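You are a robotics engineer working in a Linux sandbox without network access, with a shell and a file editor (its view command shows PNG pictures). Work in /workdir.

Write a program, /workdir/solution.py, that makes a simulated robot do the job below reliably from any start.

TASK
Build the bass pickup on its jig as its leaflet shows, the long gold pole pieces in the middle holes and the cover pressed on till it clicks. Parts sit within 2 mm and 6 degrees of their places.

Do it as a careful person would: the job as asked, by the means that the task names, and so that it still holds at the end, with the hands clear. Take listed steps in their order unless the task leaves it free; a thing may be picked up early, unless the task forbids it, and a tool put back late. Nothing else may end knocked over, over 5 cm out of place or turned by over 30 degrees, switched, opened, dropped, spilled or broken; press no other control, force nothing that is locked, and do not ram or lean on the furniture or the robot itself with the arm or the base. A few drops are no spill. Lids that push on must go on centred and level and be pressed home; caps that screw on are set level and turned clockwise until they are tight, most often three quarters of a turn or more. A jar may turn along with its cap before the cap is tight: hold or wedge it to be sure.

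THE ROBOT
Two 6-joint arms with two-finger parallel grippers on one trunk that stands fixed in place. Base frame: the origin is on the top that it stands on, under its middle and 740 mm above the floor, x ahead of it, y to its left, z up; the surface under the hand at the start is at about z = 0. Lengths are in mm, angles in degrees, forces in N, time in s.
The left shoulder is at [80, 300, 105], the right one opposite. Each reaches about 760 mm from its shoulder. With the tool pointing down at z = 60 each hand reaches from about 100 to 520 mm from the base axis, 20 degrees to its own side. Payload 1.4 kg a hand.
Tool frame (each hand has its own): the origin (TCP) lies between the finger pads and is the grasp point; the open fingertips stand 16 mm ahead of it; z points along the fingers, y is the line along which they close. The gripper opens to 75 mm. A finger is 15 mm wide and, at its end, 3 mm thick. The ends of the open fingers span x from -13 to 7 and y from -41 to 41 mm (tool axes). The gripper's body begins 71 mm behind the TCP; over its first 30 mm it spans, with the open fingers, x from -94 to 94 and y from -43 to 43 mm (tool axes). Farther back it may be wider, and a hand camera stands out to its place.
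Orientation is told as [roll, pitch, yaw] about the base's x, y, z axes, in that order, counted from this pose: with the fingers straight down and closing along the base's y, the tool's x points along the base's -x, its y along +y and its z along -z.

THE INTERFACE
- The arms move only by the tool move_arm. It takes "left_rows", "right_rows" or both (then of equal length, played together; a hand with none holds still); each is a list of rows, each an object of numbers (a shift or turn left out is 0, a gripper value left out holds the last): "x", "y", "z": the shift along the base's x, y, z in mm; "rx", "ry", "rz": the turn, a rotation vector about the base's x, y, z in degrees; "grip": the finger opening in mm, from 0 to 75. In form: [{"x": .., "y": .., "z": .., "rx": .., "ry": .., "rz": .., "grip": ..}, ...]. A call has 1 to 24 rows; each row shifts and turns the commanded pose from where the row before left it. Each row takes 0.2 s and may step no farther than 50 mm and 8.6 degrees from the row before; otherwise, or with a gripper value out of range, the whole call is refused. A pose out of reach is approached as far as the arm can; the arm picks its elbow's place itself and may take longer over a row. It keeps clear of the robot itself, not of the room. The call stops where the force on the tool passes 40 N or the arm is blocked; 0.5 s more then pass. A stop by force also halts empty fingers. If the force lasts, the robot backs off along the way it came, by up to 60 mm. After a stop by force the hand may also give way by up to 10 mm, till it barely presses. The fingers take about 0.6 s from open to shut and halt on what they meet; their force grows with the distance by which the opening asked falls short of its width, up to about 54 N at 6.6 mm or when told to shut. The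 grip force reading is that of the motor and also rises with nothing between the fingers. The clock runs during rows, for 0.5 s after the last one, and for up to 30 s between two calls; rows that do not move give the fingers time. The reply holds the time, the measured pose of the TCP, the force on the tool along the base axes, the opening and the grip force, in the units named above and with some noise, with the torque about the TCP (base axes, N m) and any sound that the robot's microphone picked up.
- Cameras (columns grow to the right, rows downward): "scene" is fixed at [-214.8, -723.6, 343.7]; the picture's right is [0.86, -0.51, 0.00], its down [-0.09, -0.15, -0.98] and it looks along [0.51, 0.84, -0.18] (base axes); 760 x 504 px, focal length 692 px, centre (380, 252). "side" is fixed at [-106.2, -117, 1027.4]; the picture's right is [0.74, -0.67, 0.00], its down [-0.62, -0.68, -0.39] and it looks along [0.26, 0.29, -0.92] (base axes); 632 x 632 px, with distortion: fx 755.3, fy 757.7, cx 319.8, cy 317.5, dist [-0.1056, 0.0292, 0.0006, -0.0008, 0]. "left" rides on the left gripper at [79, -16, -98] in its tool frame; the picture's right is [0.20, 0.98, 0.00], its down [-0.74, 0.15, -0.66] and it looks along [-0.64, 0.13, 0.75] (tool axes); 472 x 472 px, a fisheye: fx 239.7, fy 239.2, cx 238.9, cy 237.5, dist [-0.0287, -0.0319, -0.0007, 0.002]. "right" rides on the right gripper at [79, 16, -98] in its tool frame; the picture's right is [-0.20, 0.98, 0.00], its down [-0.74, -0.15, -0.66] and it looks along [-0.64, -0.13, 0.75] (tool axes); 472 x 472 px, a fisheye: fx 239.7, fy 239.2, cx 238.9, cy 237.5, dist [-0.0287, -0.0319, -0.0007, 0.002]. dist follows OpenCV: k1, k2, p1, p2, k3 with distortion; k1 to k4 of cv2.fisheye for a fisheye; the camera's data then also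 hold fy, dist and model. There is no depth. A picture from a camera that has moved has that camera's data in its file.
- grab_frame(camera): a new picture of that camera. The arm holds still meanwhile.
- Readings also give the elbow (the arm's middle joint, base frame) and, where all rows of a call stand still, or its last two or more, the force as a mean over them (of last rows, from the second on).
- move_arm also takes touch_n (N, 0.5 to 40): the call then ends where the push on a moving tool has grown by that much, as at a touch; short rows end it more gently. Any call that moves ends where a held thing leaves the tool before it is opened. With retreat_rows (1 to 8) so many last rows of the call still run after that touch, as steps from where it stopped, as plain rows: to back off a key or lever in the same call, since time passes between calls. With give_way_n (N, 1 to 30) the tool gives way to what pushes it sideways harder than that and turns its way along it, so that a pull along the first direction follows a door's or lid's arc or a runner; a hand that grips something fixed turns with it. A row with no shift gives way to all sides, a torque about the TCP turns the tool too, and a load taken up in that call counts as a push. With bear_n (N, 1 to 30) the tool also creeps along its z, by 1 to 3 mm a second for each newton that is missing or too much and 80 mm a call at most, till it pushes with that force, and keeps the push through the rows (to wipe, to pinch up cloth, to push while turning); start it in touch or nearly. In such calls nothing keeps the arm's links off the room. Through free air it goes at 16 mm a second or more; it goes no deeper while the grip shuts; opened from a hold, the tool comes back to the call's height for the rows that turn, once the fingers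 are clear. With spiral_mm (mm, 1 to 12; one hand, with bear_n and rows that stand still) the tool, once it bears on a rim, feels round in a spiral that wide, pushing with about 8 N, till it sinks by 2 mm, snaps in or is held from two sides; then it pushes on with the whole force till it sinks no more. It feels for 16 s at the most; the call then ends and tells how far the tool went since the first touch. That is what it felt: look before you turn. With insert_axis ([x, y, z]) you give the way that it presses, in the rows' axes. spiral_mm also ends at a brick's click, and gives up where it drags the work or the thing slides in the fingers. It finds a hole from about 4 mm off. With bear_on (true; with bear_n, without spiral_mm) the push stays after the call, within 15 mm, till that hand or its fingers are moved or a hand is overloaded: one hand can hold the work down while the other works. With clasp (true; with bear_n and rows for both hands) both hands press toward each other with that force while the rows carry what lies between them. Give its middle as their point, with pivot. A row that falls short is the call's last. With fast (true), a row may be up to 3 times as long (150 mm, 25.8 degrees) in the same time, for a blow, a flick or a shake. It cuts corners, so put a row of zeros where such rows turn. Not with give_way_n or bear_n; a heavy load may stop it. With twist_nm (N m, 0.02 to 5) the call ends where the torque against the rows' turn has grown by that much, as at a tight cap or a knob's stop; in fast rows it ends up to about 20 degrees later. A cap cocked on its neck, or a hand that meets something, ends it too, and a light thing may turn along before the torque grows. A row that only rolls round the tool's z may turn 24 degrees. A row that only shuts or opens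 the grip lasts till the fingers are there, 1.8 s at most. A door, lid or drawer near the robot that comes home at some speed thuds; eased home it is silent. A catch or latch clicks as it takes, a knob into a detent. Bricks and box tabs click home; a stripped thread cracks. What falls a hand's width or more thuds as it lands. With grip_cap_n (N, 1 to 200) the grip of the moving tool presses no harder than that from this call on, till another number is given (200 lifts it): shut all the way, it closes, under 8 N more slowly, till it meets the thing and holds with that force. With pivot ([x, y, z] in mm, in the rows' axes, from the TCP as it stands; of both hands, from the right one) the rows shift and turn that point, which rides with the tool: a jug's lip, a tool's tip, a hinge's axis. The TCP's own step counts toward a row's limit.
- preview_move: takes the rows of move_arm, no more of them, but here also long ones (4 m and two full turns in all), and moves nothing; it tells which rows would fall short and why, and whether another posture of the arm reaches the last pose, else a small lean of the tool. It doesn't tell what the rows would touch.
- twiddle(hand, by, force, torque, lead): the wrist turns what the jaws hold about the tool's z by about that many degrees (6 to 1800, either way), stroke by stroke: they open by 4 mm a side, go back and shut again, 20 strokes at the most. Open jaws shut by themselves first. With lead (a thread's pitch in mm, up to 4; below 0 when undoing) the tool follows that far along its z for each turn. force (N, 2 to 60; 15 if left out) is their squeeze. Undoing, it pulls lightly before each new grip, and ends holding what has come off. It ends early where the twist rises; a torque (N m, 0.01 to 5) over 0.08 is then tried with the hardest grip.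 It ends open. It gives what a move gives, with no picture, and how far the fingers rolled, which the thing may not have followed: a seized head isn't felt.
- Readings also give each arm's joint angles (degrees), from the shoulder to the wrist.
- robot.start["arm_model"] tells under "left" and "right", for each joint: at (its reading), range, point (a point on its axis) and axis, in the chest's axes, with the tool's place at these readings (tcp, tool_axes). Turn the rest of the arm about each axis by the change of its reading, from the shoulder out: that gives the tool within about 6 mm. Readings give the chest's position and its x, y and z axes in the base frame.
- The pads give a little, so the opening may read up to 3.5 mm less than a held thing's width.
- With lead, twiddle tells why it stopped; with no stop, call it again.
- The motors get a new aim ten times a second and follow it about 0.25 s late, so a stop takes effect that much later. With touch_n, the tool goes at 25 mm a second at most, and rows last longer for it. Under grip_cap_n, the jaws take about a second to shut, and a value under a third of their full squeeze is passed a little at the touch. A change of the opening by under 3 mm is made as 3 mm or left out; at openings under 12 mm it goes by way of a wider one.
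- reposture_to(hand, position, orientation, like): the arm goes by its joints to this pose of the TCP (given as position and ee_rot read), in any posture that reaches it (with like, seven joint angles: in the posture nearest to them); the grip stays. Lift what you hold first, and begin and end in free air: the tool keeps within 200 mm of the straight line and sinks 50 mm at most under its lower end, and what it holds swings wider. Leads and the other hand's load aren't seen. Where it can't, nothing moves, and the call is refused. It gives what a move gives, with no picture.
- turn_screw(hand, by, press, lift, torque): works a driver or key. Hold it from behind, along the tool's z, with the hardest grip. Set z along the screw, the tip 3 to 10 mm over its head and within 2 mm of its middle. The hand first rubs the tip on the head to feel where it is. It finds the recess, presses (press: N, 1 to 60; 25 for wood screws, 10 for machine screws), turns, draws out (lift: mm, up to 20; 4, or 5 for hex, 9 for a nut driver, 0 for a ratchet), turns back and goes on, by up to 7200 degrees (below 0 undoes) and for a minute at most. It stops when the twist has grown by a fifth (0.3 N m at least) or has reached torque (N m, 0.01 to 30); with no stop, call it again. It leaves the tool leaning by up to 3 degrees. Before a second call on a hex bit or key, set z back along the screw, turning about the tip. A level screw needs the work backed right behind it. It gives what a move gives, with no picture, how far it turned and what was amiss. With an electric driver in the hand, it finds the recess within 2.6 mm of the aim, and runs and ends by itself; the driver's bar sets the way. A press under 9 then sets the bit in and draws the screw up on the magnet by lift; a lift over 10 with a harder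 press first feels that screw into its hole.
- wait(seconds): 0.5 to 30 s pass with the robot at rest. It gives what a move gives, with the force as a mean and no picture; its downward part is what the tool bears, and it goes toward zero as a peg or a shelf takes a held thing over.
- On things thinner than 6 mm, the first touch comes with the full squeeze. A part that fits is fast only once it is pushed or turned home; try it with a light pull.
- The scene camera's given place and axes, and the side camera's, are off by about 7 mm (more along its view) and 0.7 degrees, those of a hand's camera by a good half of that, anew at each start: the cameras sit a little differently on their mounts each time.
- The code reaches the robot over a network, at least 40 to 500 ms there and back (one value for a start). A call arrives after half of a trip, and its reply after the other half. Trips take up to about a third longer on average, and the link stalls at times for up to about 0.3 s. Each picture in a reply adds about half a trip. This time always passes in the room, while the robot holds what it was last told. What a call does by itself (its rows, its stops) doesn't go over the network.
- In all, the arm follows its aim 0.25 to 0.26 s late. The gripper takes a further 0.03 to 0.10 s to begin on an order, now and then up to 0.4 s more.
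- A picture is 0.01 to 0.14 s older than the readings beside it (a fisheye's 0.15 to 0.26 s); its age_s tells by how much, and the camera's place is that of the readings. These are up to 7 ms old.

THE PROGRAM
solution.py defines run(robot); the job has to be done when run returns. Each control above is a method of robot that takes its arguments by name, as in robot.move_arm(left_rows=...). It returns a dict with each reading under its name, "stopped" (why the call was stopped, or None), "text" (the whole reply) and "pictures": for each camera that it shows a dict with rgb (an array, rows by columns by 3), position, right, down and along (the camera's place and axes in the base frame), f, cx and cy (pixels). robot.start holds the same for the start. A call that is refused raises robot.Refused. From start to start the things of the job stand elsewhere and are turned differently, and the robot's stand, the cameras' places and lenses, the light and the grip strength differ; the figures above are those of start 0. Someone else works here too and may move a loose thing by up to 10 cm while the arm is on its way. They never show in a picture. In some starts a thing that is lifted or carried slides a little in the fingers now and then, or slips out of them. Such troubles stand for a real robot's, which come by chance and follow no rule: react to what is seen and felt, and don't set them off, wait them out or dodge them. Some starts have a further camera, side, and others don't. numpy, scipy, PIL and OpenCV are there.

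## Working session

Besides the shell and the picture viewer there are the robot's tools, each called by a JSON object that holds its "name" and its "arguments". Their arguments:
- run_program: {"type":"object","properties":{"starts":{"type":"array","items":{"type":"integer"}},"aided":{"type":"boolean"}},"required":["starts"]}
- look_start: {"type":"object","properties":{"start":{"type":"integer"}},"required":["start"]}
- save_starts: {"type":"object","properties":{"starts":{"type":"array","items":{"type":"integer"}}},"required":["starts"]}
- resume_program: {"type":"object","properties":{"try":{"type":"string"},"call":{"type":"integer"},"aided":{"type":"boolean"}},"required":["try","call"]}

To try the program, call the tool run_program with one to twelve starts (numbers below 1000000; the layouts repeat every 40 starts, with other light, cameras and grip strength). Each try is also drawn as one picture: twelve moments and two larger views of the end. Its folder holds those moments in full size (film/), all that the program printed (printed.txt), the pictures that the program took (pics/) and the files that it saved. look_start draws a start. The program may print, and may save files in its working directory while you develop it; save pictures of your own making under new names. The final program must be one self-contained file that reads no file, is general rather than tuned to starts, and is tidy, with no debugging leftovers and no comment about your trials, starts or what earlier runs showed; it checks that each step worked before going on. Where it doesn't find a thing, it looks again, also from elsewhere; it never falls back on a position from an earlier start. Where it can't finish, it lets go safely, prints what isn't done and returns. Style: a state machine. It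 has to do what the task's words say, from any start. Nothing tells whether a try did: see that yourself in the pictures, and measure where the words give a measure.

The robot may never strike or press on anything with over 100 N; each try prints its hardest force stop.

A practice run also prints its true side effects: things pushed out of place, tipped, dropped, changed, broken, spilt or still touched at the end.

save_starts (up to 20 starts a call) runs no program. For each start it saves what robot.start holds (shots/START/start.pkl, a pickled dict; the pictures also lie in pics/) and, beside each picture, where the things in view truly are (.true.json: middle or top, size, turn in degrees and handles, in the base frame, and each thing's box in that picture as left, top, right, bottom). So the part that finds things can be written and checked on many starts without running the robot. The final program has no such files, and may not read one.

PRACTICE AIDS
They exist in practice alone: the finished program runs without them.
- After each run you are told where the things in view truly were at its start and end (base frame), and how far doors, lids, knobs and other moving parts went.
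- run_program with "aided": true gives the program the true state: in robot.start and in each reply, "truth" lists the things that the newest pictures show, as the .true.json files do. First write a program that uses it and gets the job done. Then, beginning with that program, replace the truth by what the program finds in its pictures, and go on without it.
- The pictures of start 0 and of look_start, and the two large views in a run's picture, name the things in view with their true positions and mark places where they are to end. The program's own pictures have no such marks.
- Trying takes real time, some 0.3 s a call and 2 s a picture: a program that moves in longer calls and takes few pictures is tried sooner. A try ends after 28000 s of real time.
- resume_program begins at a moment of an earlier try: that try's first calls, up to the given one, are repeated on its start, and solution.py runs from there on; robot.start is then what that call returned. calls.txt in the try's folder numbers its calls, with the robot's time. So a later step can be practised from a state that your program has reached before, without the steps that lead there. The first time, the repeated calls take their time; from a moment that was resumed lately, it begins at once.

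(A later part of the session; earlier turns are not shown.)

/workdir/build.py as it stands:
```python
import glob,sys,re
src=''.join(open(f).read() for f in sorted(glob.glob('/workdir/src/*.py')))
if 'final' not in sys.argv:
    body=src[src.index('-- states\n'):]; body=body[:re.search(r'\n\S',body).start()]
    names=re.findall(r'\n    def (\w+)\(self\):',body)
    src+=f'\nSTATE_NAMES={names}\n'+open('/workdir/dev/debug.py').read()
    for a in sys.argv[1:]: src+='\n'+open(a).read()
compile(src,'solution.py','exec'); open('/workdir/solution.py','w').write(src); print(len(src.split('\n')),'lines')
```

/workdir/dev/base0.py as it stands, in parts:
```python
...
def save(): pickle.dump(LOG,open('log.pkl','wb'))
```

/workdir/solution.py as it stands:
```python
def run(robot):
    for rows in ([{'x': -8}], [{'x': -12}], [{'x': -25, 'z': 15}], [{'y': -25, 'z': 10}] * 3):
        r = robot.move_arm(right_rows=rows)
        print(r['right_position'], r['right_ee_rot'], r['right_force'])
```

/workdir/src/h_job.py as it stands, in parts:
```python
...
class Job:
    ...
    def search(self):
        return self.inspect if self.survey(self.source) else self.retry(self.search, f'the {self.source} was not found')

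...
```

{"name": "run_program", "arguments": {"starts": [519]}}

```text
start 519: the program ran to its end; ended at 4 s after 4 calls; force stops 0; side effects: none; picture: runs/044_start519/film.png
truly, at the start (base frame, mm): brass baseplate middle [274.0, 436.0, 7.0], turned -18.0 degrees; black coil middle [-52.0, 303.0, 8.0], turned -1.0 degrees; cream coil middle [32.0, 155.0, 8.0], turned -56.0 degrees; short silver pole piece middle [183.0, -8.0, 16.0], turned -63.0 degrees; long gold pole piece middle [235.0, 67.0, 17.0], turned -63.0 degrees; long gold pole piece middle [128.0, 11.0, 17.0], turned -63.0 degrees; short silver pole piece middle [219.0, 11.0, 16.0], turned -63.0 degrees; short silver pole piece middle [199.0, 48.0, 16.0], turned -63.0 degrees; long gold pole piece middle [148.0, -26.0, 17.0], turned -63.0 degrees; long gold pole piece middle [254.0, 29.0, 17.0], turned -63.0 degrees; short silver pole piece middle [164.0, 30.0, 16.0], turned -63.0 degrees; blue pickup cover middle [247.0, 208.0, 9.0], turned -90.0 degrees; knurled cap nut middle [451.0, -195.0, 8.0], turned -90.0 degrees; white pickguard middle [381.0, -148.0, 16.0], turned -90.0 degrees; bass pickup leaflet middle [479.0, 207.0, 133.0], turned -84.0 degrees; cream pickup ring middle [285.0, -192.0, 18.0], turned -90.0 degrees
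truly, at the end (base frame, mm): brass baseplate middle [274.0, 436.0, 7.0], turned -18.0 degrees; black coil middle [-52.0, 303.0, 8.0], turned -1.0 degrees; cream coil middle [32.0, 155.0, 8.0], turned -56.0 degrees; short silver pole piece middle [183.0, -8.0, 16.0], turned -63.0 degrees; long gold pole piece middle [235.0, 67.0, 17.0], turned -63.0 degrees; long gold pole piece middle [128.0, 11.0, 17.0], turned -63.0 degrees; short silver pole piece middle [219.0, 11.0, 16.0], turned -63.0 degrees; short silver pole piece middle [199.0, 48.0, 16.0], turned -63.0 degrees; long gold pole piece middle [148.0, -26.0, 17.0], turned -63.0 degrees; long gold pole piece middle [254.0, 29.0, 17.0], turned -63.0 degrees; short silver pole piece middle [164.0, 30.0, 16.0], turned -63.0 degrees; blue pickup cover middle [247.0, 208.0, 9.0], turned -90.0 degrees; bass pickup leaflet middle [479.0, 207.0, 133.0], turned -84.0 degrees; guitar body leaflet middle [549.0, -476.0, 183.0], turned -91.0 degrees; baseplate rest middle [135.0, 378.0, 8.0], turned -90.0 degrees; cream pickup ring middle [285.0, -192.0, 18.0], turned -90.0 degrees
[392.7, -291.7, 118.1] [1.1, 1.7, -0.2] [8.8, -0.3, 3.2]
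[378.3, -291.9, 121.9] [1.1, 1.9, -0.2] [9.0, 0.6, 4.6]
[360.4, -291.7, 137.5] [1.2, -0.1, -0.2] [6.6, 0.2, 3.6]
[357.7, -360.5, 169.3] [0.7, -2.0, -1.3] [-7.2, 1.7, -4.7]
```

```bash
cd /workdir && python build.py final && cmp solution.py sol_042.py
```

```text
1475 lines
```

{"name": "run_program", "arguments": {"starts": [526,527,528,529,530,531,532,533,534,535,536,537]}}

```text
start 526: the program ran to its end; ended at 802 s after 357 calls; force stops 0; side effects: none; picture: runs/045_start526/film.png
truly, at the start (base frame, mm): brass baseplate middle [213.0, 208.0, 20.0], turned -97.0 degrees; black coil middle [365.0, 311.0, 8.0], turned 174.0 degrees; cream coil middle [385.0, 214.0, 8.0], turned -57.0 degrees; short silver pole piece middle [311.0, -54.0, 16.0], turned -83.0 degrees; long gold pole piece middle [386.0, -3.0, 17.0], turned -83.0 degrees; long gold pole piece middle [266.0, -17.0, 17.0], turned -83.0 degrees; short silver pole piece middle [351.0, -49.0, 16.0], turned -83.0 degrees; short silver pole piece middle [346.0, -8.0, 16.0], turned -83.0 degrees; long gold pole piece middle [271.0, -59.0, 17.0], turned -83.0 degrees; long gold pole piece middle [391.0, -45.0, 17.0], turned -83.0 degrees; short silver pole piece middle [306.0, -12.0, 16.0], turned -83.0 degrees; blue pickup cover middle [375.0, 93.0, 9.0], turned -95.0 degrees; cream pickup ring middle [385.0, -292.0, 18.0], turned -90.0 degrees; ribbed parts board middle [430.0, -250.0, 7.0], turned -90.0 degrees; cream pickup ring middle [385.0, -208.0, 18.0], turned -90.0 degrees; white pickguard middle [481.0, -248.0, 16.0], turned -90.0 degrees
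truly, at the end (base frame, mm): brass baseplate middle [260.0, 110.0, 35.0], turned -90.0 degrees; black coil middle [249.0, 110.0, 39.0], turned 90.0 degrees; cream coil middle [272.0, 110.0, 39.0], turned -90.0 degrees; short silver pole piece middle [272.0, 139.0, 40.0], turned -32.0 degrees; long gold pole piece middle [249.0, 101.0, 42.0], turned -104.0 degrees; long gold pole piece middle [272.0, 101.0, 42.0], turned -30.0 degrees; short silver pole piece middle [248.0, 139.0, 40.0], turned -30.0 degrees; short silver pole piece middle [248.0, 82.0, 40.0], turned -135.0 degrees; long gold pole piece middle [272.0, 120.0, 42.0], turned -30.0 degrees; long gold pole piece middle [249.0, 120.0, 42.0], turned -13.0 degrees; short silver pole piece middle [272.0, 82.0, 40.0], turned -31.0 degrees; blue pickup cover middle [261.0, 110.0, 40.0], turned -90.0 degrees; cream pickup ring middle [385.0, -292.0, 18.0], turned -90.0 degrees; preamp battery middle [275.0, -325.0, 9.0], turned 0.0 degrees; black pickup middle [275.0, -260.0, 10.0], turned -90.0 degrees; ribbed parts board middle [430.0, -250.0, 7.0], turned -90.0 degrees
Setback: stopped in row 5 (left hand): the held thing left the tool.
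Setback: stopped in row 7 (left hand): the held thing left the tool.
Setback: the silver pole did not go in.

start 527: the program ran to its end; ended at 744 s after 417 calls; force stops 0; side effects: none; picture: runs/045_start527/film.png
truly, at the start (base frame, mm): brass baseplate middle [153.0, 459.0, 22.0], turned -23.0 degrees; black coil middle [303.0, 518.0, 8.0], turned -142.0 degrees; cream coil middle [367.0, 414.0, 8.0], turned -106.0 degrees; short silver pole piece middle [243.0, 148.0, 16.0], turned -89.0 degrees; long gold pole piece middle [323.0, 191.0, 17.0], turned -89.0 degrees; long gold pole piece middle [203.0, 190.0, 17.0], turned -89.0 degrees; short silver pole piece middle [283.0, 149.0, 16.0], turned -89.0 degrees; short silver pole piece middle [283.0, 191.0, 16.0], turned -89.0 degrees; long gold pole piece middle [203.0, 148.0, 17.0], turned -89.0 degrees; long gold pole piece middle [323.0, 149.0, 17.0], turned -89.0 degrees; short silver pole piece middle [243.0, 190.0, 16.0], turned -89.0 degrees; blue pickup cover middle [366.0, 277.0, 9.0], turned -99.0 degrees; bass pickup leaflet middle [527.0, 326.0, 133.0], turned -87.0 degrees; pole piece holder middle [263.0, 170.0, 6.0], turned -89.0 degrees; cream pickup ring middle [385.0, -92.0, 18.0], turned -90.0 degrees; preamp battery middle [275.0, -125.0, 9.0], turned 0.0 degrees
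truly, at the end (base frame, mm): brass baseplate middle [260.0, 310.0, 35.0], turned -90.0 degrees; black coil middle [248.0, 311.0, 39.0], turned -90.0 degrees; cream coil middle [271.0, 311.0, 39.0], turned 90.0 degrees; short silver pole piece middle [271.0, 339.0, 40.0], turned -44.0 degrees; long gold pole piece middle [247.0, 301.0, 42.0], turned -59.0 degrees; long gold pole piece middle [271.0, 301.0, 42.0], turned -45.0 degrees; short silver pole piece middle [248.0, 339.0, 40.0], turned -45.0 degrees; short silver pole piece middle [247.0, 282.0, 40.0], turned -56.0 degrees; long gold pole piece middle [271.0, 320.0, 42.0], turned -31.0 degrees; long gold pole piece middle [247.0, 320.0, 42.0], turned -45.0 degrees; short silver pole piece middle [271.0, 282.0, 40.0], turned -56.0 degrees; blue pickup cover middle [260.0, 310.0, 40.0], turned 90.0 degrees; pole piece holder middle [263.0, 169.0, 6.0], turned -89.0 degrees; baseplate rest middle [189.0, 482.0, 8.0], turned -112.0 degrees; bass pickup leaflet middle [527.0, 326.0, 133.0], turned -87.0 degrees; guitar body leaflet middle [643.0, -375.0, 183.0], turned -90.0 degrees
Setback: the silver pole did not go in.
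Setback: the silver pole did not go in.
Setback: the silver pole did not go in.
Setback: the silver pole did not go in.
Setback: the silver pole did not go in.
Setback: the silver pole did not go in.
Setback: the silver pole did not go in.
Setback: the silver pole did not go in.
Setback: the gold pole did not go in.

start 528: the program ran to its end; ended at 562 s after 327 calls; force stops 0; side effects: none; picture: runs/045_start528/film.png
truly, at the start (base frame, mm): brass baseplate middle [385.0, 226.0, 17.0], turned -46.0 degrees; black coil middle [62.0, 150.0, 8.0], turned 93.0 degrees; cream coil middle [154.0, 107.0, 8.0], turned 18.0 degrees; short silver pole piece middle [285.0, -76.0, 16.0], turned -65.0 degrees; long gold pole piece middle [339.0, -4.0, 17.0], turned -65.0 degrees; long gold pole piece middle [231.0, -55.0, 17.0], turned -65.0 degrees; short silver pole piece middle [321.0, -59.0, 16.0], turned -65.0 degrees; short silver pole piece middle [303.0, -21.0, 16.0], turned -65.0 degrees; long gold pole piece middle [249.0, -93.0, 17.0], turned -65.0 degrees; long gold pole piece middle [357.0, -42.0, 17.0], turned -65.0 degrees; short silver pole piece middle [267.0, -38.0, 16.0], turned -65.0 degrees; blue pickup cover middle [372.0, 137.0, 9.0], turned -97.0 degrees; cream pickup ring middle [385.0, -292.0, 18.0], turned -90.0 degrees; ribbed parts board middle [430.0, -250.0, 7.0], turned -90.0 degrees; cream pickup ring middle [385.0, -208.0, 18.0], turned -90.0 degrees; white pickguard middle [481.0, -248.0, 16.0], turned -90.0 degrees
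truly, at the end (base frame, mm): brass baseplate middle [260.0, 110.0, 35.0], turned -90.0 degrees; black coil middle [247.0, 111.0, 39.0], turned 90.0 degrees; cream coil middle [271.0, 111.0, 39.0], turned 90.0 degrees; short silver pole piece middle [271.0, 139.0, 40.0], turned -1.0 degrees; long gold pole piece middle [247.0, 101.0, 42.0], turned -105.0 degrees; long gold pole piece middle [271.0, 101.0, 42.0], turned -90.0 degrees; short silver pole piece middle [247.0, 139.0, 40.0], turned -14.0 degrees; short silver pole piece middle [247.0, 82.0, 40.0], turned -103.0 degrees; long gold pole piece middle [272.0, 120.0, 42.0], turned 0.0 degrees; long gold pole piece middle [247.0, 120.0, 42.0], turned -91.0 degrees; short silver pole piece middle [271.0, 82.0, 40.0], turned -91.0 degrees; blue pickup cover middle [260.0, 110.0, 40.0], turned -90.0 degrees; cream pickup ring middle [385.0, -292.0, 18.0], turned -90.0 degrees; preamp battery middle [275.0, -325.0, 9.0], turned 0.0 degrees; black pickup middle [275.0, -260.0, 10.0], turned -90.0 degrees; ribbed parts board middle [430.0, -250.0, 7.0], turned -90.0 degrees
Setback: the fingers did not get over the cream coil.

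start 529: the program ran to its end; ended at 578 s after 332 calls; force stops 0; side effects: none; picture: runs/045_start529/film.png
truly, at the start (base frame, mm): brass baseplate middle [131.0, 126.0, 23.0], turned 147.0 degrees; black coil middle [157.0, 161.0, 8.0], turned 69.0 degrees; cream coil middle [365.0, 324.0, 8.0], turned 38.0 degrees; short silver pole piece middle [180.0, -66.0, 16.0], turned -103.0 degrees; long gold pole piece middle [267.0, -44.0, 17.0], turned -103.0 degrees; long gold pole piece middle [150.0, -16.0, 17.0], turned -103.0 degrees; short silver pole piece middle [219.0, -75.0, 16.0], turned -103.0 degrees; short silver pole piece middle [228.0, -35.0, 16.0], turned -103.0 degrees; long gold pole piece middle [141.0, -57.0, 17.0], turned -103.0 degrees; long gold pole piece middle [257.0, -85.0, 17.0], turned -103.0 degrees; short silver pole piece middle [189.0, -25.0, 16.0], turned -103.0 degrees; blue pickup cover middle [378.0, 138.0, 9.0], turned 2.0 degrees; cream pickup ring middle [385.0, -292.0, 18.0], turned -90.0 degrees; ribbed parts board middle [430.0, -250.0, 7.0], turned -90.0 degrees; cream pickup ring middle [385.0, -208.0, 18.0], turned -90.0 degrees; white pickguard middle [481.0, -248.0, 16.0], turned -90.0 degrees
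truly, at the end (base frame, mm): brass baseplate middle [261.0, 110.0, 35.0], turned 90.0 degrees; black coil middle [248.0, 111.0, 39.0], turned 90.0 degrees; cream coil middle [273.0, 111.0, 39.0], turned -90.0 degrees; short silver pole piece middle [248.0, 82.0, 40.0], turned -121.0 degrees; long gold pole piece middle [273.0, 120.0, 42.0], turned -134.0 degrees; long gold pole piece middle [248.0, 120.0, 42.0], turned -120.0 degrees; short silver pole piece middle [273.0, 82.0, 40.0], turned -123.0 degrees; short silver pole piece middle [273.0, 139.0, 40.0], turned -31.0 degrees; long gold pole piece middle [249.0, 101.0, 42.0], turned -105.0 degrees; long gold pole piece middle [273.0, 101.0, 42.0], turned -120.0 degrees; short silver pole piece middle [249.0, 139.0, 40.0], turned -123.0 degrees; blue pickup cover middle [261.0, 110.0, 40.0], turned -90.0 degrees; cream pickup ring middle [385.0, -292.0, 18.0], turned -90.0 degrees; preamp battery middle [275.0, -325.0, 9.0], turned 0.0 degrees; black pickup middle [275.0, -260.0, 10.0], turned -90.0 degrees; ribbed parts board middle [430.0, -250.0, 7.0], turned -90.0 degrees
Setback: the gold pole did not go in.

start 530: the program ran to its end; ended at 685 s after 371 calls; force stops 0; side effects: none; picture: runs/045_start530/film.png
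truly, at the start (base frame, mm): brass baseplate middle [407.0, 104.0, 26.0], turned 77.0 degrees; black coil middle [324.0, 262.0, 8.0], turned 100.0 degrees; cream coil middle [449.0, 319.0, 8.0], turned 67.0 degrees; short silver pole piece middle [156.0, -87.0, 16.0], turned -116.0 degrees; long gold pole piece middle [247.0, -84.0, 17.0], turned -116.0 degrees; long gold pole piece middle [139.0, -31.0, 17.0], turned -116.0 degrees; short silver pole piece middle [192.0, -104.0, 16.0], turned -116.0 degrees; short silver pole piece middle [211.0, -66.0, 16.0], turned -116.0 degrees; long gold pole piece middle [120.0, -69.0, 17.0], turned -116.0 degrees; long gold pole piece middle [228.0, -122.0, 17.0], turned -116.0 degrees; short silver pole piece middle [175.0, -49.0, 16.0], turned -116.0 degrees; blue pickup cover middle [413.0, 73.0, 9.0], turned -72.0 degrees; cream pickup ring middle [385.0, -292.0, 18.0], turned -90.0 degrees; ribbed parts board middle [430.0, -250.0, 7.0], turned -90.0 degrees; cream pickup ring middle [385.0, -208.0, 18.0], turned -90.0 degrees; white pickguard middle [481.0, -248.0, 16.0], turned -90.0 degrees
truly, at the end (base frame, mm): brass baseplate middle [260.0, 110.0, 35.0], turned 90.0 degrees; black coil middle [248.0, 110.0, 39.0], turned 90.0 degrees; cream coil middle [272.0, 110.0, 39.0], turned -90.0 degrees; short silver pole piece middle [248.0, 82.0, 40.0], turned -134.0 degrees; long gold pole piece middle [272.0, 120.0, 42.0], turned -104.0 degrees; long gold pole piece middle [248.0, 120.0, 42.0], turned -44.0 degrees; short silver pole piece middle [272.0, 82.0, 40.0], turned -45.0 degrees; short silver pole piece middle [272.0, 139.0, 40.0], turned -59.0 degrees; long gold pole piece middle [248.0, 101.0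, 42.0], turned -45.0 degrees; long gold pole piece middle [272.0, 101.0, 42.0], turned -148.0 degrees; short silver pole piece middle [248.0, 139.0, 40.0], turned -45.0 degrees; blue pickup cover middle [260.0, 110.0, 40.0], turned -90.0 degrees; cream pickup ring middle [385.0, -292.0, 18.0], turned -90.0 degrees; preamp battery middle [275.0, -325.0, 9.0], turned 0.0 degrees; black pickup middle [275.0, -260.0, 10.0], turned -90.0 degrees; ribbed parts board middle [430.0, -250.0, 7.0], turned -90.0 degrees
Setback: the black coil did not go in.
Setback: the fingers did not get over the cover.

start 531: the program ran to its end; ended at 694 s after 359 calls; force stops 0; side effects: none; picture: runs/045_start531/film.png
truly, at the start (base frame, mm): brass baseplate middle [374.0, 367.0, 17.0], turned 126.0 degrees; black coil middle [136.0, 158.0, 8.0], turned -35.0 degrees; cream coil middle [415.0, 353.0, 8.0], turned -94.0 degrees; short silver pole piece middle [355.0, -9.0, 16.0], turned -53.0 degrees; long gold pole piece middle [393.0, 73.0, 17.0], turned -53.0 degrees; long gold pole piece middle [298.0, 0.0, 17.0], turned -53.0 degrees; short silver pole piece middle [387.0, 15.0, 16.0], turned -53.0 degrees; short silver pole piece middle [361.0, 48.0, 16.0], turned -53.0 degrees; long gold pole piece middle [323.0, -33.0, 17.0], turned -53.0 degrees; long gold pole piece middle [419.0, 39.0, 17.0], turned -53.0 degrees; short silver pole piece middle [330.0, 24.0, 16.0], turned -53.0 degrees; blue pickup cover middle [382.0, 217.0, 9.0], turned 58.0 degrees; cream pickup ring middle [385.0, -242.0, 18.0], turned -90.0 degrees; ribbed parts board middle [430.0, -200.0, 7.0], turned -90.0 degrees; white pickguard middle [481.0, -198.0, 16.0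], turned -90.0 degrees; cream pickup ring middle [385.0, -158.0, 18.0], turned -90.0 degrees
truly, at the end (base frame, mm): brass baseplate middle [260.0, 160.0, 35.0], turned 90.0 degrees; black coil middle [248.0, 159.0, 39.0], turned -90.0 degrees; cream coil middle [272.0, 159.0, 39.0], turned -90.0 degrees; short silver pole piece middle [272.0, 188.0, 40.0], turned 0.0 degrees; long gold pole piece middle [248.0, 150.0, 42.0], turned -14.0 degrees; long gold pole piece middle [272.0, 150.0, 42.0], turned 1.0 degrees; short silver pole piece middle [248.0, 188.0, 40.0], turned -11.0 degrees; short silver pole piece middle [248.0, 131.0, 40.0], turned -13.0 degrees; long gold pole piece middle [272.0, 169.0, 42.0], turned 1.0 degrees; long gold pole piece middle [248.0, 169.0, 42.0], turned 77.0 degrees; short silver pole piece middle [272.0, 131.0, 40.0], turned 0.0 degrees; blue pickup cover middle [260.0, 160.0, 40.0], turned -90.0 degrees; cream pickup ring middle [385.0, -242.0, 18.0], turned -90.0 degrees; preamp battery middle [275.0, -275.0, 9.0], turned 0.0 degrees; black pickup middle [275.0, -210.0, 10.0], turned -90.0 degrees; baseplate rest middle [235.0, 328.0, 8.0], turned -90.0 degrees
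Setback: the silver pole did not go in.
Setback: the fingers did not get over the cover.

start 532: the program ran to its end; ended at 643 s after 341 calls; force stops 0; side effects: none; picture: runs/045_start532/film.png
truly, at the start (base frame, mm): brass baseplate middle [380.0, 278.0, 22.0], turned 155.0 degrees; black coil middle [87.0, 153.0, 8.0], turned -178.0 degrees; cream coil middle [412.0, 248.0, 8.0], turned -65.0 degrees; short silver pole piece middle [269.0, -84.0, 16.0], turned -57.0 degrees; long gold pole piece middle [313.0, -6.0, 17.0], turned -57.0 degrees; long gold pole piece middle [212.0, -71.0, 17.0], turned -57.0 degrees; short silver pole piece middle [302.0, -63.0, 16.0], turned -57.0 degrees; short silver pole piece middle [279.0, -27.0, 16.0], turned -57.0 degrees; long gold pole piece middle [235.0, -106.0, 17.0], turned -57.0 degrees; long gold pole piece middle [336.0, -41.0, 17.0], turned -57.0 degrees; short silver pole piece middle [246.0, -49.0, 16.0], turned -57.0 degrees; blue pickup cover middle [396.0, 112.0, 9.0], turned -95.0 degrees; cream pickup ring middle [385.0, -292.0, 18.0], turned -90.0 degrees; ribbed parts board middle [430.0, -250.0, 7.0], turned -90.0 degrees; cream pickup ring middle [385.0, -208.0, 18.0], turned -90.0 degrees; white pickguard middle [481.0, -248.0, 16.0], turned -90.0 degrees
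truly, at the end (base frame, mm): brass baseplate middle [260.0, 111.0, 35.0], turned 90.0 degrees; black coil middle [248.0, 111.0, 39.0], turned 90.0 degrees; cream coil middle [272.0, 110.0, 39.0], turned -90.0 degrees; short silver pole piece middle [272.0, 139.0, 40.0], turned 0.0 degrees; long gold pole piece middle [248.0, 101.0, 42.0], turned -104.0 degrees; long gold pole piece middle [272.0, 101.0, 42.0], turned 15.0 degrees; short silver pole piece middle [248.0, 139.0, 40.0], turned -2.0 degrees; short silver pole piece middle [248.0, 82.0, 40.0], turned -90.0 degrees; long gold pole piece middle [272.0, 120.0, 42.0], turned 15.0 degrees; long gold pole piece middle [248.0, 120.0, 42.0], turned 0.0 degrees; short silver pole piece middle [272.0, 82.0, 40.0], turned 0.0 degrees; blue pickup cover middle [260.0, 110.0, 40.0], turned -90.0 degrees; cream pickup ring middle [385.0, -292.0, 18.0], turned -90.0 degrees; preamp battery middle [275.0, -325.0, 9.0], turned 0.0 degrees; black pickup middle [275.0, -260.0, 10.0], turned -90.0 degrees; ribbed parts board middle [430.0, -250.0, 7.0], turned -90.0 degrees

start 533: the program ran to its end; ended at 647 s after 360 calls; force stops 0; side effects: none; picture: runs/045_start533/film.png
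truly, at the start (base frame, mm): brass baseplate middle [176.0, 175.0, 7.0], turned 89.0 degrees; black coil middle [330.0, 498.0, 8.0], turned -12.0 degrees; cream coil middle [113.0, 424.0, 8.0], turned -3.0 degrees; short silver pole piece middle [322.0, 117.0, 16.0], turned -76.0 degrees; long gold pole piece middle [390.0, 176.0, 17.0], turned -76.0 degrees; long gold pole piece middle [274.0, 148.0, 17.0], turned -76.0 degrees; short silver pole piece middle [361.0, 126.0, 16.0], turned -76.0 degrees; short silver pole piece middle [351.0, 167.0, 16.0], turned -76.0 degrees; long gold pole piece middle [284.0, 107.0, 17.0], turned -76.0 degrees; long gold pole piece middle [400.0, 136.0, 17.0], turned -76.0 degrees; short silver pole piece middle [313.0, 158.0, 16.0], turned -76.0 degrees; blue pickup cover middle [395.0, 303.0, 9.0], turned -76.0 degrees; bass pickup leaflet middle [584.0, 293.0, 133.0], turned -93.0 degrees; pole piece holder middle [337.0, 142.0, 6.0], turned -76.0 degrees; cream pickup ring middle [385.0, -92.0, 18.0], turned -90.0 degrees; preamp battery middle [275.0, -125.0, 9.0], turned 0.0 degrees
truly, at the end (base frame, mm): brass baseplate middle [260.0, 309.0, 35.0], turned -90.0 degrees; black coil middle [248.0, 309.0, 39.0], turned 90.0 degrees; cream coil middle [272.0, 310.0, 39.0], turned 90.0 degrees; short silver pole piece middle [272.0, 338.0, 40.0], turned -49.0 degrees; long gold pole piece middle [248.0, 300.0, 42.0], turned 1.0 degrees; long gold pole piece middle [272.0, 300.0, 42.0], turned -30.0 degrees; short silver pole piece middle [248.0, 338.0, 40.0], turned -47.0 degrees; short silver pole piece middle [248.0, 281.0, 40.0], turned -45.0 degrees; long gold pole piece middle [272.0, 319.0, 42.0], turned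 -31.0 degrees; long gold pole piece middle [248.0, 319.0, 42.0], turned 1.0 degrees; short silver pole piece middle [272.0, 281.0, 40.0], turned -44.0 degrees; blue pickup cover middle [260.0, 310.0, 40.0], turned 90.0 degrees; baseplate rest middle [235.0, 478.0, 8.0], turned -90.0 degrees; pole piece holder middle [338.0, 140.0, 6.0], turned -77.0 degrees; guitar body leaflet middle [643.0, -375.0, 183.0], turned -90.0 degrees; preamp battery middle [275.0, -125.0, 9.0], turned 0.0 degrees
Setback: the fingers did not get over the black coil.
Setback: the silver pole did not go in.
Setback: the silver pole did not go in.
Setback: the silver pole did not go in.
Setback: the silver pole did not go in.
Setback: the silver pole did not go in.

start 534: the program ran to its end; ended at 570 s after 325 calls; force stops 0; side effects: none; picture: runs/045_start534/film.png
truly, at the start (base frame, mm): brass baseplate middle [191.0, 186.0, 16.0], turned 113.0 degrees; black coil middle [292.0, 286.0, 8.0], turned -103.0 degrees; cream coil middle [382.0, 304.0, 8.0], turned 9.0 degrees; short silver pole piece middle [282.0, -69.0, 16.0], turned -66.0 degrees; long gold pole piece middle [339.0, 2.0, 17.0], turned -66.0 degrees; long gold pole piece middle [229.0, -47.0, 17.0], turned -66.0 degrees; short silver pole piece middle [319.0, -53.0, 16.0], turned -66.0 degrees; short silver pole piece middle [302.0, -14.0, 16.0], turned -66.0 degrees; long gold pole piece middle [246.0, -85.0, 17.0], turned -66.0 degrees; long gold pole piece middle [356.0, -36.0, 17.0], turned -66.0 degrees; short silver pole piece middle [265.0, -30.0, 16.0], turned -66.0 degrees; blue pickup cover middle [377.0, 162.0, 9.0], turned 0.0 degrees; cream pickup ring middle [385.0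, -292.0, 18.0], turned -90.0 degrees; ribbed parts board middle [430.0, -250.0, 7.0], turned -90.0 degrees; cream pickup ring middle [385.0, -208.0, 18.0], turned -90.0 degrees; white pickguard middle [481.0, -248.0, 16.0], turned -90.0 degrees
truly, at the end (base frame, mm): brass baseplate middle [261.0, 110.0, 35.0], turned 90.0 degrees; black coil middle [248.0, 110.0, 39.0], turned 90.0 degrees; cream coil middle [272.0, 110.0, 39.0], turned -90.0 degrees; short silver pole piece middle [272.0, 139.0, 40.0], turned -14.0 degrees; long gold pole piece middle [248.0, 101.0, 42.0], turned -15.0 degrees; long gold pole piece middle [272.0, 101.0, 42.0], turned 0.0 degrees; short silver pole piece middle [248.0, 139.0, 40.0], turned -14.0 degrees; short silver pole piece middle [248.0, 82.0, 40.0], turned -104.0 degrees; long gold pole piece middle [272.0, 120.0, 42.0], turned 0.0 degrees; long gold pole piece middle [248.0, 120.0, 42.0], turned -14.0 degrees; short silver pole piece middle [272.0, 82.0, 40.0], turned -14.0 degrees; blue pickup cover middle [260.0, 110.0, 40.0], turned -90.0 degrees; cream pickup ring middle [385.0, -292.0, 18.0], turned -90.0 degrees; preamp battery middle [275.0, -325.0, 9.0], turned 0.0 degrees; black pickup middle [275.0, -260.0, 10.0], turned -90.0 degrees; ribbed parts board middle [430.0, -250.0, 7.0], turned -90.0 degrees

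start 535: the program ran to its end; ended at 674 s after 359 calls; force stops 0; side effects: none; picture: runs/045_start535/film.png
truly, at the start (base frame, mm): brass baseplate middle [203.0, 321.0, 19.0], turned 139.0 degrees; black coil middle [149.0, 134.0, 8.0], turned -107.0 degrees; cream coil middle [355.0, 262.0, 8.0], turned 44.0 degrees; short silver pole piece middle [131.0, -62.0, 16.0], turned -115.0 degrees; long gold pole piece middle [221.0, -57.0, 17.0], turned -115.0 degrees; long gold pole piece middle [112.0, -7.0, 17.0], turned -115.0 degrees; short silver pole piece middle [167.0, -78.0, 16.0], turned -115.0 degrees; short silver pole piece middle [185.0, -40.0, 16.0], turned -115.0 degrees; long gold pole piece middle [94.0, -45.0, 17.0], turned -115.0 degrees; long gold pole piece middle [203.0, -95.0, 17.0], turned -115.0 degrees; short silver pole piece middle [148.0, -23.0, 16.0], turned -115.0 degrees; blue pickup cover middle [418.0, 132.0, 9.0], turned -88.0 degrees; cream pickup ring middle [385.0, -292.0, 18.0], turned -90.0 degrees; ribbed parts board middle [430.0, -250.0, 7.0], turned -90.0 degrees; cream pickup ring middle [385.0, -208.0, 18.0], turned -90.0 degrees; white pickguard middle [481.0, -248.0, 16.0], turned -90.0 degrees
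truly, at the end (base frame, mm): brass baseplate middle [260.0, 111.0, 35.0], turned 90.0 degrees; black coil middle [248.0, 111.0, 39.0], turned -90.0 degrees; cream coil middle [272.0, 111.0, 39.0], turned -90.0 degrees; short silver pole piece middle [248.0, 82.0, 40.0], turned -121.0 degrees; long gold pole piece middle [272.0, 120.0, 42.0], turned -45.0 degrees; long gold pole piece middle [249.0, 120.0, 42.0], turned -121.0 degrees; short silver pole piece middle [273.0, 82.0, 40.0], turned -120.0 degrees; short silver pole piece middle [272.0, 139.0, 40.0], turned -46.0 degrees; long gold pole piece middle [248.0, 101.0, 42.0], turned -89.0 degrees; long gold pole piece middle [272.0, 101.0, 42.0], turned -135.0 degrees; short silver pole piece middle [249.0, 139.0, 40.0], turned -32.0 degrees; blue pickup cover middle [260.0, 111.0, 40.0], turned -90.0 degrees; cream pickup ring middle [385.0, -292.0, 18.0], turned -90.0 degrees; preamp battery middle [275.0, -325.0, 9.0], turned 0.0 degrees; black pickup middle [275.0, -260.0, 10.0], turned -90.0 degrees; ribbed parts board middle [430.0, -250.0, 7.0], turned -90.0 degrees
Setback: stopped in row 6 (left hand): the held thing left the tool.
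Setback: stopped in row 6 (left hand): the held thing left the tool.
Setback: the black coil was not seen on its seat.
Setback: the fingers did not get over the cover.

start 536: the program ran to its end; ended at 776 s after 367 calls; force stops 0; side effects: none; picture: runs/045_start536/film.png
truly, at the start (base frame, mm): brass baseplate middle [214.0, 321.0, 11.0], turned 160.0 degrees; black coil middle [161.0, 103.0, 8.0], turned -72.0 degrees; cream coil middle [368.0, 360.0, 8.0], turned 125.0 degrees; short silver pole piece middle [327.0, 3.0, 16.0], turned -79.0 degrees; long gold pole piece middle [398.0, 59.0, 17.0], turned -79.0 degrees; long gold pole piece middle [280.0, 36.0, 17.0], turned -79.0 degrees; short silver pole piece middle [366.0, 10.0, 16.0], turned -79.0 degrees; short silver pole piece middle [359.0, 51.0, 16.0], turned -79.0 degrees; long gold pole piece middle [288.0, -5.0, 17.0], turned -79.0 degrees; long gold pole piece middle [406.0, 17.0, 17.0], turned -79.0 degrees; short silver pole piece middle [319.0, 44.0, 16.0], turned -79.0 degrees; blue pickup cover middle [403.0, 216.0, 9.0], turned -163.0 degrees; cream pickup ring middle [385.0, -242.0, 18.0], turned -90.0 degrees; ribbed parts board middle [430.0, -200.0, 7.0], turned -90.0 degrees; baseplate rest middle [279.0, 316.0, 8.0], turned -92.0 degrees; white pickguard middle [481.0, -198.0, 16.0], turned -90.0 degrees
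truly, at the end (base frame, mm): brass baseplate middle [260.0, 160.0, 35.0], turned 90.0 degrees; black coil middle [247.0, 160.0, 39.0], turned -90.0 degrees; cream coil middle [271.0, 160.0, 39.0], turned 90.0 degrees; short silver pole piece middle [271.0, 189.0, 40.0], turned -30.0 degrees; long gold pole piece middle [247.0, 151.0, 42.0], turned 2.0 degrees; long gold pole piece middle [271.0, 151.0, 42.0], turned -29.0 degrees; short silver pole piece middle [247.0, 189.0, 40.0], turned -31.0 degrees; short silver pole piece middle [247.0, 132.0, 40.0], turned -44.0 degrees; long gold pole piece middle [271.0, 170.0, 42.0], turned -29.0 degrees; long gold pole piece middle [247.0, 170.0, 42.0], turned 46.0 degrees; short silver pole piece middle [272.0, 132.0, 40.0], turned -31.0 degrees; blue pickup cover middle [260.0, 160.0, 40.0], turned 90.0 degrees; cream pickup ring middle [385.0, -242.0, 18.0], turned -90.0 degrees; preamp battery middle [275.0, -275.0, 9.0], turned 0.0 degrees; baseplate rest middle [279.0, 316.0, 8.0], turned -91.0 degrees; pole piece holder middle [346.0, 25.0, 6.0], turned -79.0 degrees

start 537: the program ran to its end; ended at 794 s after 405 calls; force stops 0; side effects: none; picture: runs/045_start537/film.png
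truly, at the start (base frame, mm): brass baseplate middle [158.0, 106.0, 19.0], turned 164.0 degrees; black coil middle [155.0, 301.0, 8.0], turned 81.0 degrees; cream coil middle [168.0, 151.0, 8.0], turned 115.0 degrees; short silver pole piece middle [289.0, -82.0, 16.0], turned -84.0 degrees; long gold pole piece middle [364.0, -32.0, 17.0], turned -84.0 degrees; long gold pole piece middle [245.0, -45.0, 17.0], turned -84.0 degrees; short silver pole piece middle [329.0, -78.0, 16.0], turned -84.0 degrees; short silver pole piece middle [324.0, -36.0, 16.0], turned -84.0 degrees; long gold pole piece middle [250.0, -87.0, 17.0], turned -84.0 degrees; long gold pole piece middle [369.0, -74.0, 17.0], turned -84.0 degrees; short silver pole piece middle [285.0, -41.0, 16.0], turned -84.0 degrees; blue pickup cover middle [349.0, 179.0, 9.0], turned -81.0 degrees; cream pickup ring middle [385.0, -292.0, 18.0], turned -90.0 degrees; ribbed parts board middle [430.0, -250.0, 7.0], turned -90.0 degrees; cream pickup ring middle [385.0, -208.0, 18.0], turned -90.0 degrees; white pickguard middle [481.0, -248.0, 16.0], turned -90.0 degrees
truly, at the end (base frame, mm): brass baseplate middle [260.0, 110.0, 35.0], turned -90.0 degrees; black coil middle [248.0, 111.0, 39.0], turned 90.0 degrees; cream coil middle [272.0, 110.0, 39.0], turned 90.0 degrees; short silver pole piece middle [272.0, 139.0, 40.0], turned -31.0 degrees; long gold pole piece middle [248.0, 101.0, 42.0], turned -105.0 degrees; long gold pole piece middle [272.0, 101.0, 42.0], turned -104.0 degrees; short silver pole piece middle [248.0, 139.0, 40.0], turned -31.0 degrees; short silver pole piece middle [248.0, 82.0, 40.0], turned -120.0 degrees; long gold pole piece middle [272.0, 120.0, 42.0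], turned -14.0 degrees; long gold pole piece middle [248.0, 120.0, 42.0], turned -104.0 degrees; short silver pole piece middle [272.0, 82.0, 40.0], turned -121.0 degrees; blue pickup cover middle [260.0, 110.0, 40.0], turned -90.0 degrees; cream pickup ring middle [385.0, -292.0, 18.0], turned -90.0 degrees; preamp battery middle [275.0, -325.0, 9.0], turned 0.0 degrees; black pickup middle [275.0, -260.0, 10.0], turned -90.0 degrees; ribbed parts board middle [430.0, -250.0, 7.0], turned -90.0 degrees
Setback: the fingers did not get over the black coil.
Setback: the black coil did not go in.
Setback: the black coil did not get over its seat.
Setback: the black coil did not go in.
```

```bash
cd /workdir && python build.py
```

```text
1555 lines
```

{"name": "run_program", "arguments": {"starts": [527,533]}}

```text
start 527: the program ran to its end; ended at 593 s after 353 calls; force stops 0; side effects: none; picture: runs/046_start527/film.png
truly, at the start (base frame, mm): brass baseplate middle [153.0, 459.0, 22.0], turned -23.0 degrees; black coil middle [303.0, 518.0, 8.0], turned -142.0 degrees; cream coil middle [367.0, 414.0, 8.0], turned -106.0 degrees; short silver pole piece middle [243.0, 148.0, 16.0], turned -89.0 degrees; long gold pole piece middle [323.0, 191.0, 17.0], turned -89.0 degrees; long gold pole piece middle [203.0, 190.0, 17.0], turned -89.0 degrees; short silver pole piece middle [283.0, 149.0, 16.0], turned -89.0 degrees; short silver pole piece middle [283.0, 191.0, 16.0], turned -89.0 degrees; long gold pole piece middle [203.0, 148.0, 17.0], turned -89.0 degrees; long gold pole piece middle [323.0, 149.0, 17.0], turned -89.0 degrees; short silver pole piece middle [243.0, 190.0, 16.0], turned -89.0 degrees; blue pickup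 cover middle [366.0, 277.0, 9.0], turned -99.0 degrees; bass pickup leaflet middle [527.0, 326.0, 133.0], turned -87.0 degrees; pole piece holder middle [263.0, 170.0, 6.0], turned -89.0 degrees; cream pickup ring middle [385.0, -92.0, 18.0], turned -90.0 degrees; preamp battery middle [275.0, -125.0, 9.0], turned 0.0 degrees
truly, at the end (base frame, mm): brass baseplate middle [260.0, 309.0, 35.0], turned -90.0 degrees; black coil middle [247.0, 310.0, 39.0], turned -90.0 degrees; cream coil middle [271.0, 309.0, 39.0], turned -90.0 degrees; short silver pole piece middle [272.0, 338.0, 40.0], turned -45.0 degrees; long gold pole piece middle [247.0, 300.0, 42.0], turned -60.0 degrees; long gold pole piece middle [271.0, 300.0, 42.0], turned -45.0 degrees; short silver pole piece middle [247.0, 338.0, 40.0], turned -45.0 degrees; short silver pole piece middle [248.0, 281.0, 40.0], turned -59.0 degrees; long gold pole piece middle [272.0, 319.0, 42.0], turned -31.0 degrees; long gold pole piece middle [247.0, 319.0, 42.0], turned -44.0 degrees; short silver pole piece middle [271.0, 281.0, 40.0], turned -59.0 degrees; blue pickup cover middle [260.0, 310.0, 40.0], turned 90.0 degrees; pole piece holder middle [264.0, 169.0, 6.0], turned -89.0 degrees; baseplate rest middle [189.0, 482.0, 8.0], turned -112.0 degrees; bass pickup leaflet middle [527.0, 326.0, 133.0], turned -87.0 degrees; guitar body leaflet middle [643.0, -375.0, 183.0], turned -90.0 degrees
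Setback: the silver pole did not go in.
Setback: the silver pole did not go in.
Setback: the silver pole did not go in.
built 12 calls 353 sim 593 real 606 click 1 ['6:ver pole did not go in', '6:ver pole did not go in', '6:ver pole did not go in']

start 533: the program ran to its end; ended at 580 s after 338 calls; force stops 0; side effects: none; picture: runs/046_start533/film.png
truly, at the start (base frame, mm): brass baseplate middle [176.0, 175.0, 7.0], turned 89.0 degrees; black coil middle [330.0, 498.0, 8.0], turned -12.0 degrees; cream coil middle [113.0, 424.0, 8.0], turned -3.0 degrees; short silver pole piece middle [322.0, 117.0, 16.0], turned -76.0 degrees; long gold pole piece middle [390.0, 176.0, 17.0], turned -76.0 degrees; long gold pole piece middle [274.0, 148.0, 17.0], turned -76.0 degrees; short silver pole piece middle [361.0, 126.0, 16.0], turned -76.0 degrees; short silver pole piece middle [351.0, 167.0, 16.0], turned -76.0 degrees; long gold pole piece middle [284.0, 107.0, 17.0], turned -76.0 degrees; long gold pole piece middle [400.0, 136.0, 17.0], turned -76.0 degrees; short silver pole piece middle [313.0, 158.0, 16.0], turned -76.0 degrees; blue pickup cover middle [395.0, 303.0, 9.0], turned -76.0 degrees; bass pickup leaflet middle [584.0, 293.0, 133.0], turned -93.0 degrees; pole piece holder middle [337.0, 142.0, 6.0], turned -76.0 degrees; cream pickup ring middle [385.0, -92.0, 18.0], turned -90.0 degrees; preamp battery middle [275.0, -125.0, 9.0], turned 0.0 degrees
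truly, at the end (base frame, mm): brass baseplate middle [260.0, 309.0, 35.0], turned -90.0 degrees; black coil middle [248.0, 309.0, 39.0], turned 90.0 degrees; cream coil middle [272.0, 309.0, 39.0], turned 90.0 degrees; short silver pole piece middle [272.0, 338.0, 40.0], turned -45.0 degrees; long gold pole piece middle [248.0, 300.0, 42.0], turned 0.0 degrees; long gold pole piece middle [272.0, 300.0, 42.0], turned -32.0 degrees; short silver pole piece middle [248.0, 338.0, 40.0], turned -45.0 degrees; short silver pole piece middle [248.0, 281.0, 40.0], turned -44.0 degrees; long gold pole piece middle [272.0, 319.0, 42.0], turned -30.0 degrees; long gold pole piece middle [247.0, 319.0, 42.0], turned 0.0 degrees; short silver pole piece middle [272.0, 281.0, 40.0], turned -45.0 degrees; blue pickup cover middle [260.0, 310.0, 40.0], turned 90.0 degrees; baseplate rest middle [235.0, 478.0, 8.0], turned -90.0 degrees; pole piece holder middle [337.0, 141.0, 6.0], turned -76.0 degrees; guitar body leaflet middle [643.0, -375.0, 183.0], turned -90.0 degrees; preamp battery middle [275.0, -125.0, 9.0], turned 0.0 degrees
Setback: the silver pole did not go in.
Setback: the gold pole did not go in.
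built 12 calls 338 sim 580 real 539 click 1 ['5:ver pole did not go in', '7:old pole did not go in']
```

```bash
cd /workdir && python build.py final >/dev/null; n=$(grep -n "STATE align 6" runs/046_start527/log.txt | head -1 | cut -d: -f1); tail -n +$n runs/046_start527/log.txt | grep -v "fit@\|arrive q" | sed -E 's/ off \[.*//; s/ +/ /g; s/\[ /[/g' | cut -c1-150 | head -62
```

```text
STATE align 6
 #185 t302 move n6 [281.6, 183.0, 95.7] F [1.1, 1.2, -4.6] g 8.0 53.0 
 #186 t305 move n14 [251.4, 278.6, 86.4] F [-0.3, 2.5, 2.5] g 8.0 53.3 
 >align error [2.15 -0.28 8.98 2.15 -0.28 8.98 0.56]
 #188 t308 move n10 [249.0, 278.3, 78.4] F [0.2, 1.4, 4.6] g 8.0 53.3 
 >align error [-0.06 -0.56 0.93 -0.06 -0.56 0.93 0.21]
STATE insert 6
 #190 t310 move n8 [247.5, 278.6, 73.2] F [3.2, 0.6, 16.2] g 8.0 53.1 
 >insert error [-1.50 -0.41 15.61 -1.50 -0.41 15.61]
RETRY 6 the silver pole did not go in
STATE recover 6
 #192 t313 move n6 [247.7, 279.2, 94.3] F [0.4, 2.3, -5.5] g 8.0 53.2 
STATE align 6
 #193 t316 move n12 [249.4, 279.1, 84.4] F [0.3, 1.6, 3.7] g 8.0 53.1 
 >align error [0.36 0.18 7.17 0.36 0.18 7.17 0.31]
 #195 t319 move n10 [248.9, 278.7, 77.3] F [-0.1, 1.4, 3.0] g 8.0 53.0 
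 >align error [0.03 0.09 -0.24 0.03 0.09 -0.24 0.51]
STATE insert 6
 #197 t321 move n8 [247.4, 278.7, 73.3] F [3.1, 1.1, 16.0] g 8.0 52.9 
 >insert error [-1.46 0.15 15.15 -1.46 0.15 15.15]
RETRY 6 the silver pole did not go in
STATE seek 6
 #199 t339 move n3 {'bear_n': 6, 'spiral_mm': 8, 'insert_axis': [0.0369999526494308, 0.005109038862081258, -0.999302207154495]} [246.2, 280.4, 74.3] F
 >insert error [-1.65 0.91 15.59 -1.65 0.91 15.59]
STATE recover 6
 #201 t341 move n5 [237.2, 283.1, 85.9] F [0.8, -1.4, -4.9] g 8.0 52.8 
STATE align 6
 #202 t342 move n3 [228.8, 283.8, 87.1] F [0.0, -1.1, -3.2] g 8.0 52.7 
 #203 t343 move n3 [221.8, 284.5, 88.8] F [0.4, -1.3, -1.4] g 8.0 53.0 
 #204 t346 move n12 [241.4, 284.2, 75.8] F [0.1, 1.9, 2.6] g 8.0 53.3 
 >align error [-8.68 5.27 -0.84 -8.68 5.27 -0.84 2.60]
 #206 t349 move n11 [249.3, 278.9, 77.0] F [-0.2, 1.8, 3.7] g 8.0 52.7 
 >align error [0.50 0.52 -0.38 0.50 0.52 -0.38 0.20]
 #208 t353 move n11 [247.9, 277.9, 78.0] F [0.0, 1.3, 3.7] g 8.0 52.9 
 >align error [-0.79 -0.50 1.13 -0.79 -0.50 1.13 0.40]
 #210 t356 move n11 [247.7, 279.1, 77.0] F [0.1, 1.2, 3.6] g 8.0 53.1 
 >align error [-1.05 0.56 -0.42 -1.05 0.56 -0.42 0.21]
 #212 t359 move n11 [248.4, 278.6, 78.3] F [0.5, 1.5, 4.4] g 8.0 52.9 
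 >align error [-0.05 0.07 0.83 -0.05 0.07 0.83 0.29]
STATE insert 6
 #214 t362 move n8 [247.1, 278.0, 73.2] F [2.4, 0.8, 15.9] g 8.0 53.1 
 >insert error [-1.66 -0.42 15.20 -1.66 -0.42 15.20]
RETRY 6 the silver pole did not go in
STATE seek 6
 #216 t379 move n3 {'bear_n': 6, 'spiral_mm': 8, 'insert_axis': [0.03700078741932699, 0.0033555292727273024, -0.9993096027516442]} [245.9, 280.3, 74.4
 >insert error [-1.88 0.05 15.34 -1.88 0.05 15.34]
STATE recover 6
 #218 t381 move n5 [236.9, 281.9, 86.1] F [0.7, -1.6, -3.8] g 8.0 52.9 
STATE align 6
 #219 t382 move n3 [230.0, 282.6, 87.6] F [-0.1, -2.7, -3.2] g 8.0 53.1 
 #220 t383 move n3 [225.5, 283.3, 88.9] F [3.1, -0.7, -1.6] g 8.0 52.7 
 #221 t386 move n12 [241.1, 284.3, 75.1] F [-1.1, 2.7, 2.9] g 8.0 52.8 
 >align error [-8.21 5.30 -1.53 -8.21 5.30 -1.53 2.31]
 #223 t390 move n11 [248.3, 278.9, 77.6] F [-0.7, 1.7, 3.0] g 8.0 53.0 
 >align error [-0.32 0.07 0.30 -0.32 0.07 0.30 0.06]
STATE insert 6
 #225 t392 move n8 [249.1, 279.0, 63.6] F [-0.9, 1.7, 4.4] g 8.0 52.9 
 >insert error [0.49 -0.13 5.21 0.49 -0.13 5.21]
STATE release 6
 #227 t394 move n2 [249.0, 279.0, 63.3] F [0.9, 0.8, 4.6] g 18.0 0.1 
STATE check 6
 #228 t396 move n5 [248.7, 279.2, 89.7] F [1.1, 1.7, -4.1] g 18.0 0.2 
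```

```bash
cd /workdir && grep "#199 \|#216 " runs/046_start527/log.txt | cut -c150-700; python - <<'E'
import glob,re,numpy as np
rows=[];seeks=[]
for f in sorted(glob.glob('runs/02[4-9]*/log.txt')+glob.glob('runs/03[0-7]*/log.txt')+glob.glob('runs/046*/log.txt')):
    st=None;al=None;q=None
    for l in open(f):
        if l.startswith('STATE'): st,k=l.split()[1],int(l.split()[2])
        v=lambda: np.array(re.search(r'\[(.*?)\]',l)[1].split(),float)
        if 'arrive q' in l: q=v()
        if '>align error' in l: al=v()
        if '>insert error' in l and 3<=k<=10:
            e=v()
            if st=='insert': rows.append((int(f[5:8])*1000+int(re.search(r'start(\d+)',f)[1]),k,*al[:3],*e[:3],q[0],q[5]))
            else: seeks.append(e[2]<11)
R=np.array(rows); ok=R[:,7]<11
print(len(R),ok.mean(),'seeks',len(seeks),np.mean(seeks))
np.set_printoptions(precision=2,suppress=True,linewidth=160)
for k in range(3,11):
    m=R[:,1]==k; print(k,m.sum(),'%.2f'%ok[m].mean(),'ok: before',R[m&ok,2:4].mean(0),'after',R[m&ok,5:7].mean(0),R[m&ok,5:7].std(0),' fail: before',R[m&~ok,2:4].mean(0),'after',R[m&~ok,5:7].mean(0),R[m&~ok,5:7].std(0))
np.save('/tmp/R.npy',R)
E
```

```text
] F [3.5, -3.6, 7.8] g 8.0 52.7  the left tool went since the first touch: [-1.0, 0.3, 0.1]
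4.4] F [1.8, -4.0, 7.2] g 8.0 52.8  the left tool went since the first touch: [-1.3, 0.6, 0.2]
293 0.8600682593856656 seeks 10 0.4
3 36 0.86 ok: before [ 0.04 -0.02] after [ 0.02 -0.  ] [0.31 0.19]  fail: before [-0.1  -0.05] after [-0.87  0.28] [0.34 0.48]
4 36 0.86 ok: before [0.17 0.04] after [ 0.03 -0.04] [0.32 0.15]  fail: before [-0.12 -0.06] after [-0.51  0.04] [0.79 0.92]
5 42 0.71 ok: before [0.09 0.06] after [0.25 0.01] [0.3 0.2]  fail: before [-0.19 -0.05] after [-0.79  0.21] [0.26 0.59]
6 40 0.80 ok: before [0.07 0.08] after [0.2  0.04] [0.32 0.23]  fail: before [-0.19 -0.13] after [-1.22 -0.39] [0.41 0.69]
7 36 0.89 ok: before [ 0.14 -0.03] after [ 0.09 -0.05] [0.27 0.19]  fail: before [-0.12  0.02] after [-0.96  0.12] [0.72 0.71]
8 34 0.94 ok: before [0.05 0.02] after [-0.01 -0.07] [0.29 0.15]  fail: before [-0.38  0.36] after [-1.26  0.18] [0.13 0.13]
9 35 0.91 ok: before [-0.06  0.07] after [0.07 0.04] [0.32 0.21]  fail: before [-0.14 -0.22] after [-0.98 -0.74] [0.68 0.36]
10 34 0.94 ok: before [ 0.11 -0.03] after [ 0.09 -0.01] [0.27 0.19]  fail: before [-0.24 -0.08] after [-1.41 -0.18] [0.26 0.11]
```

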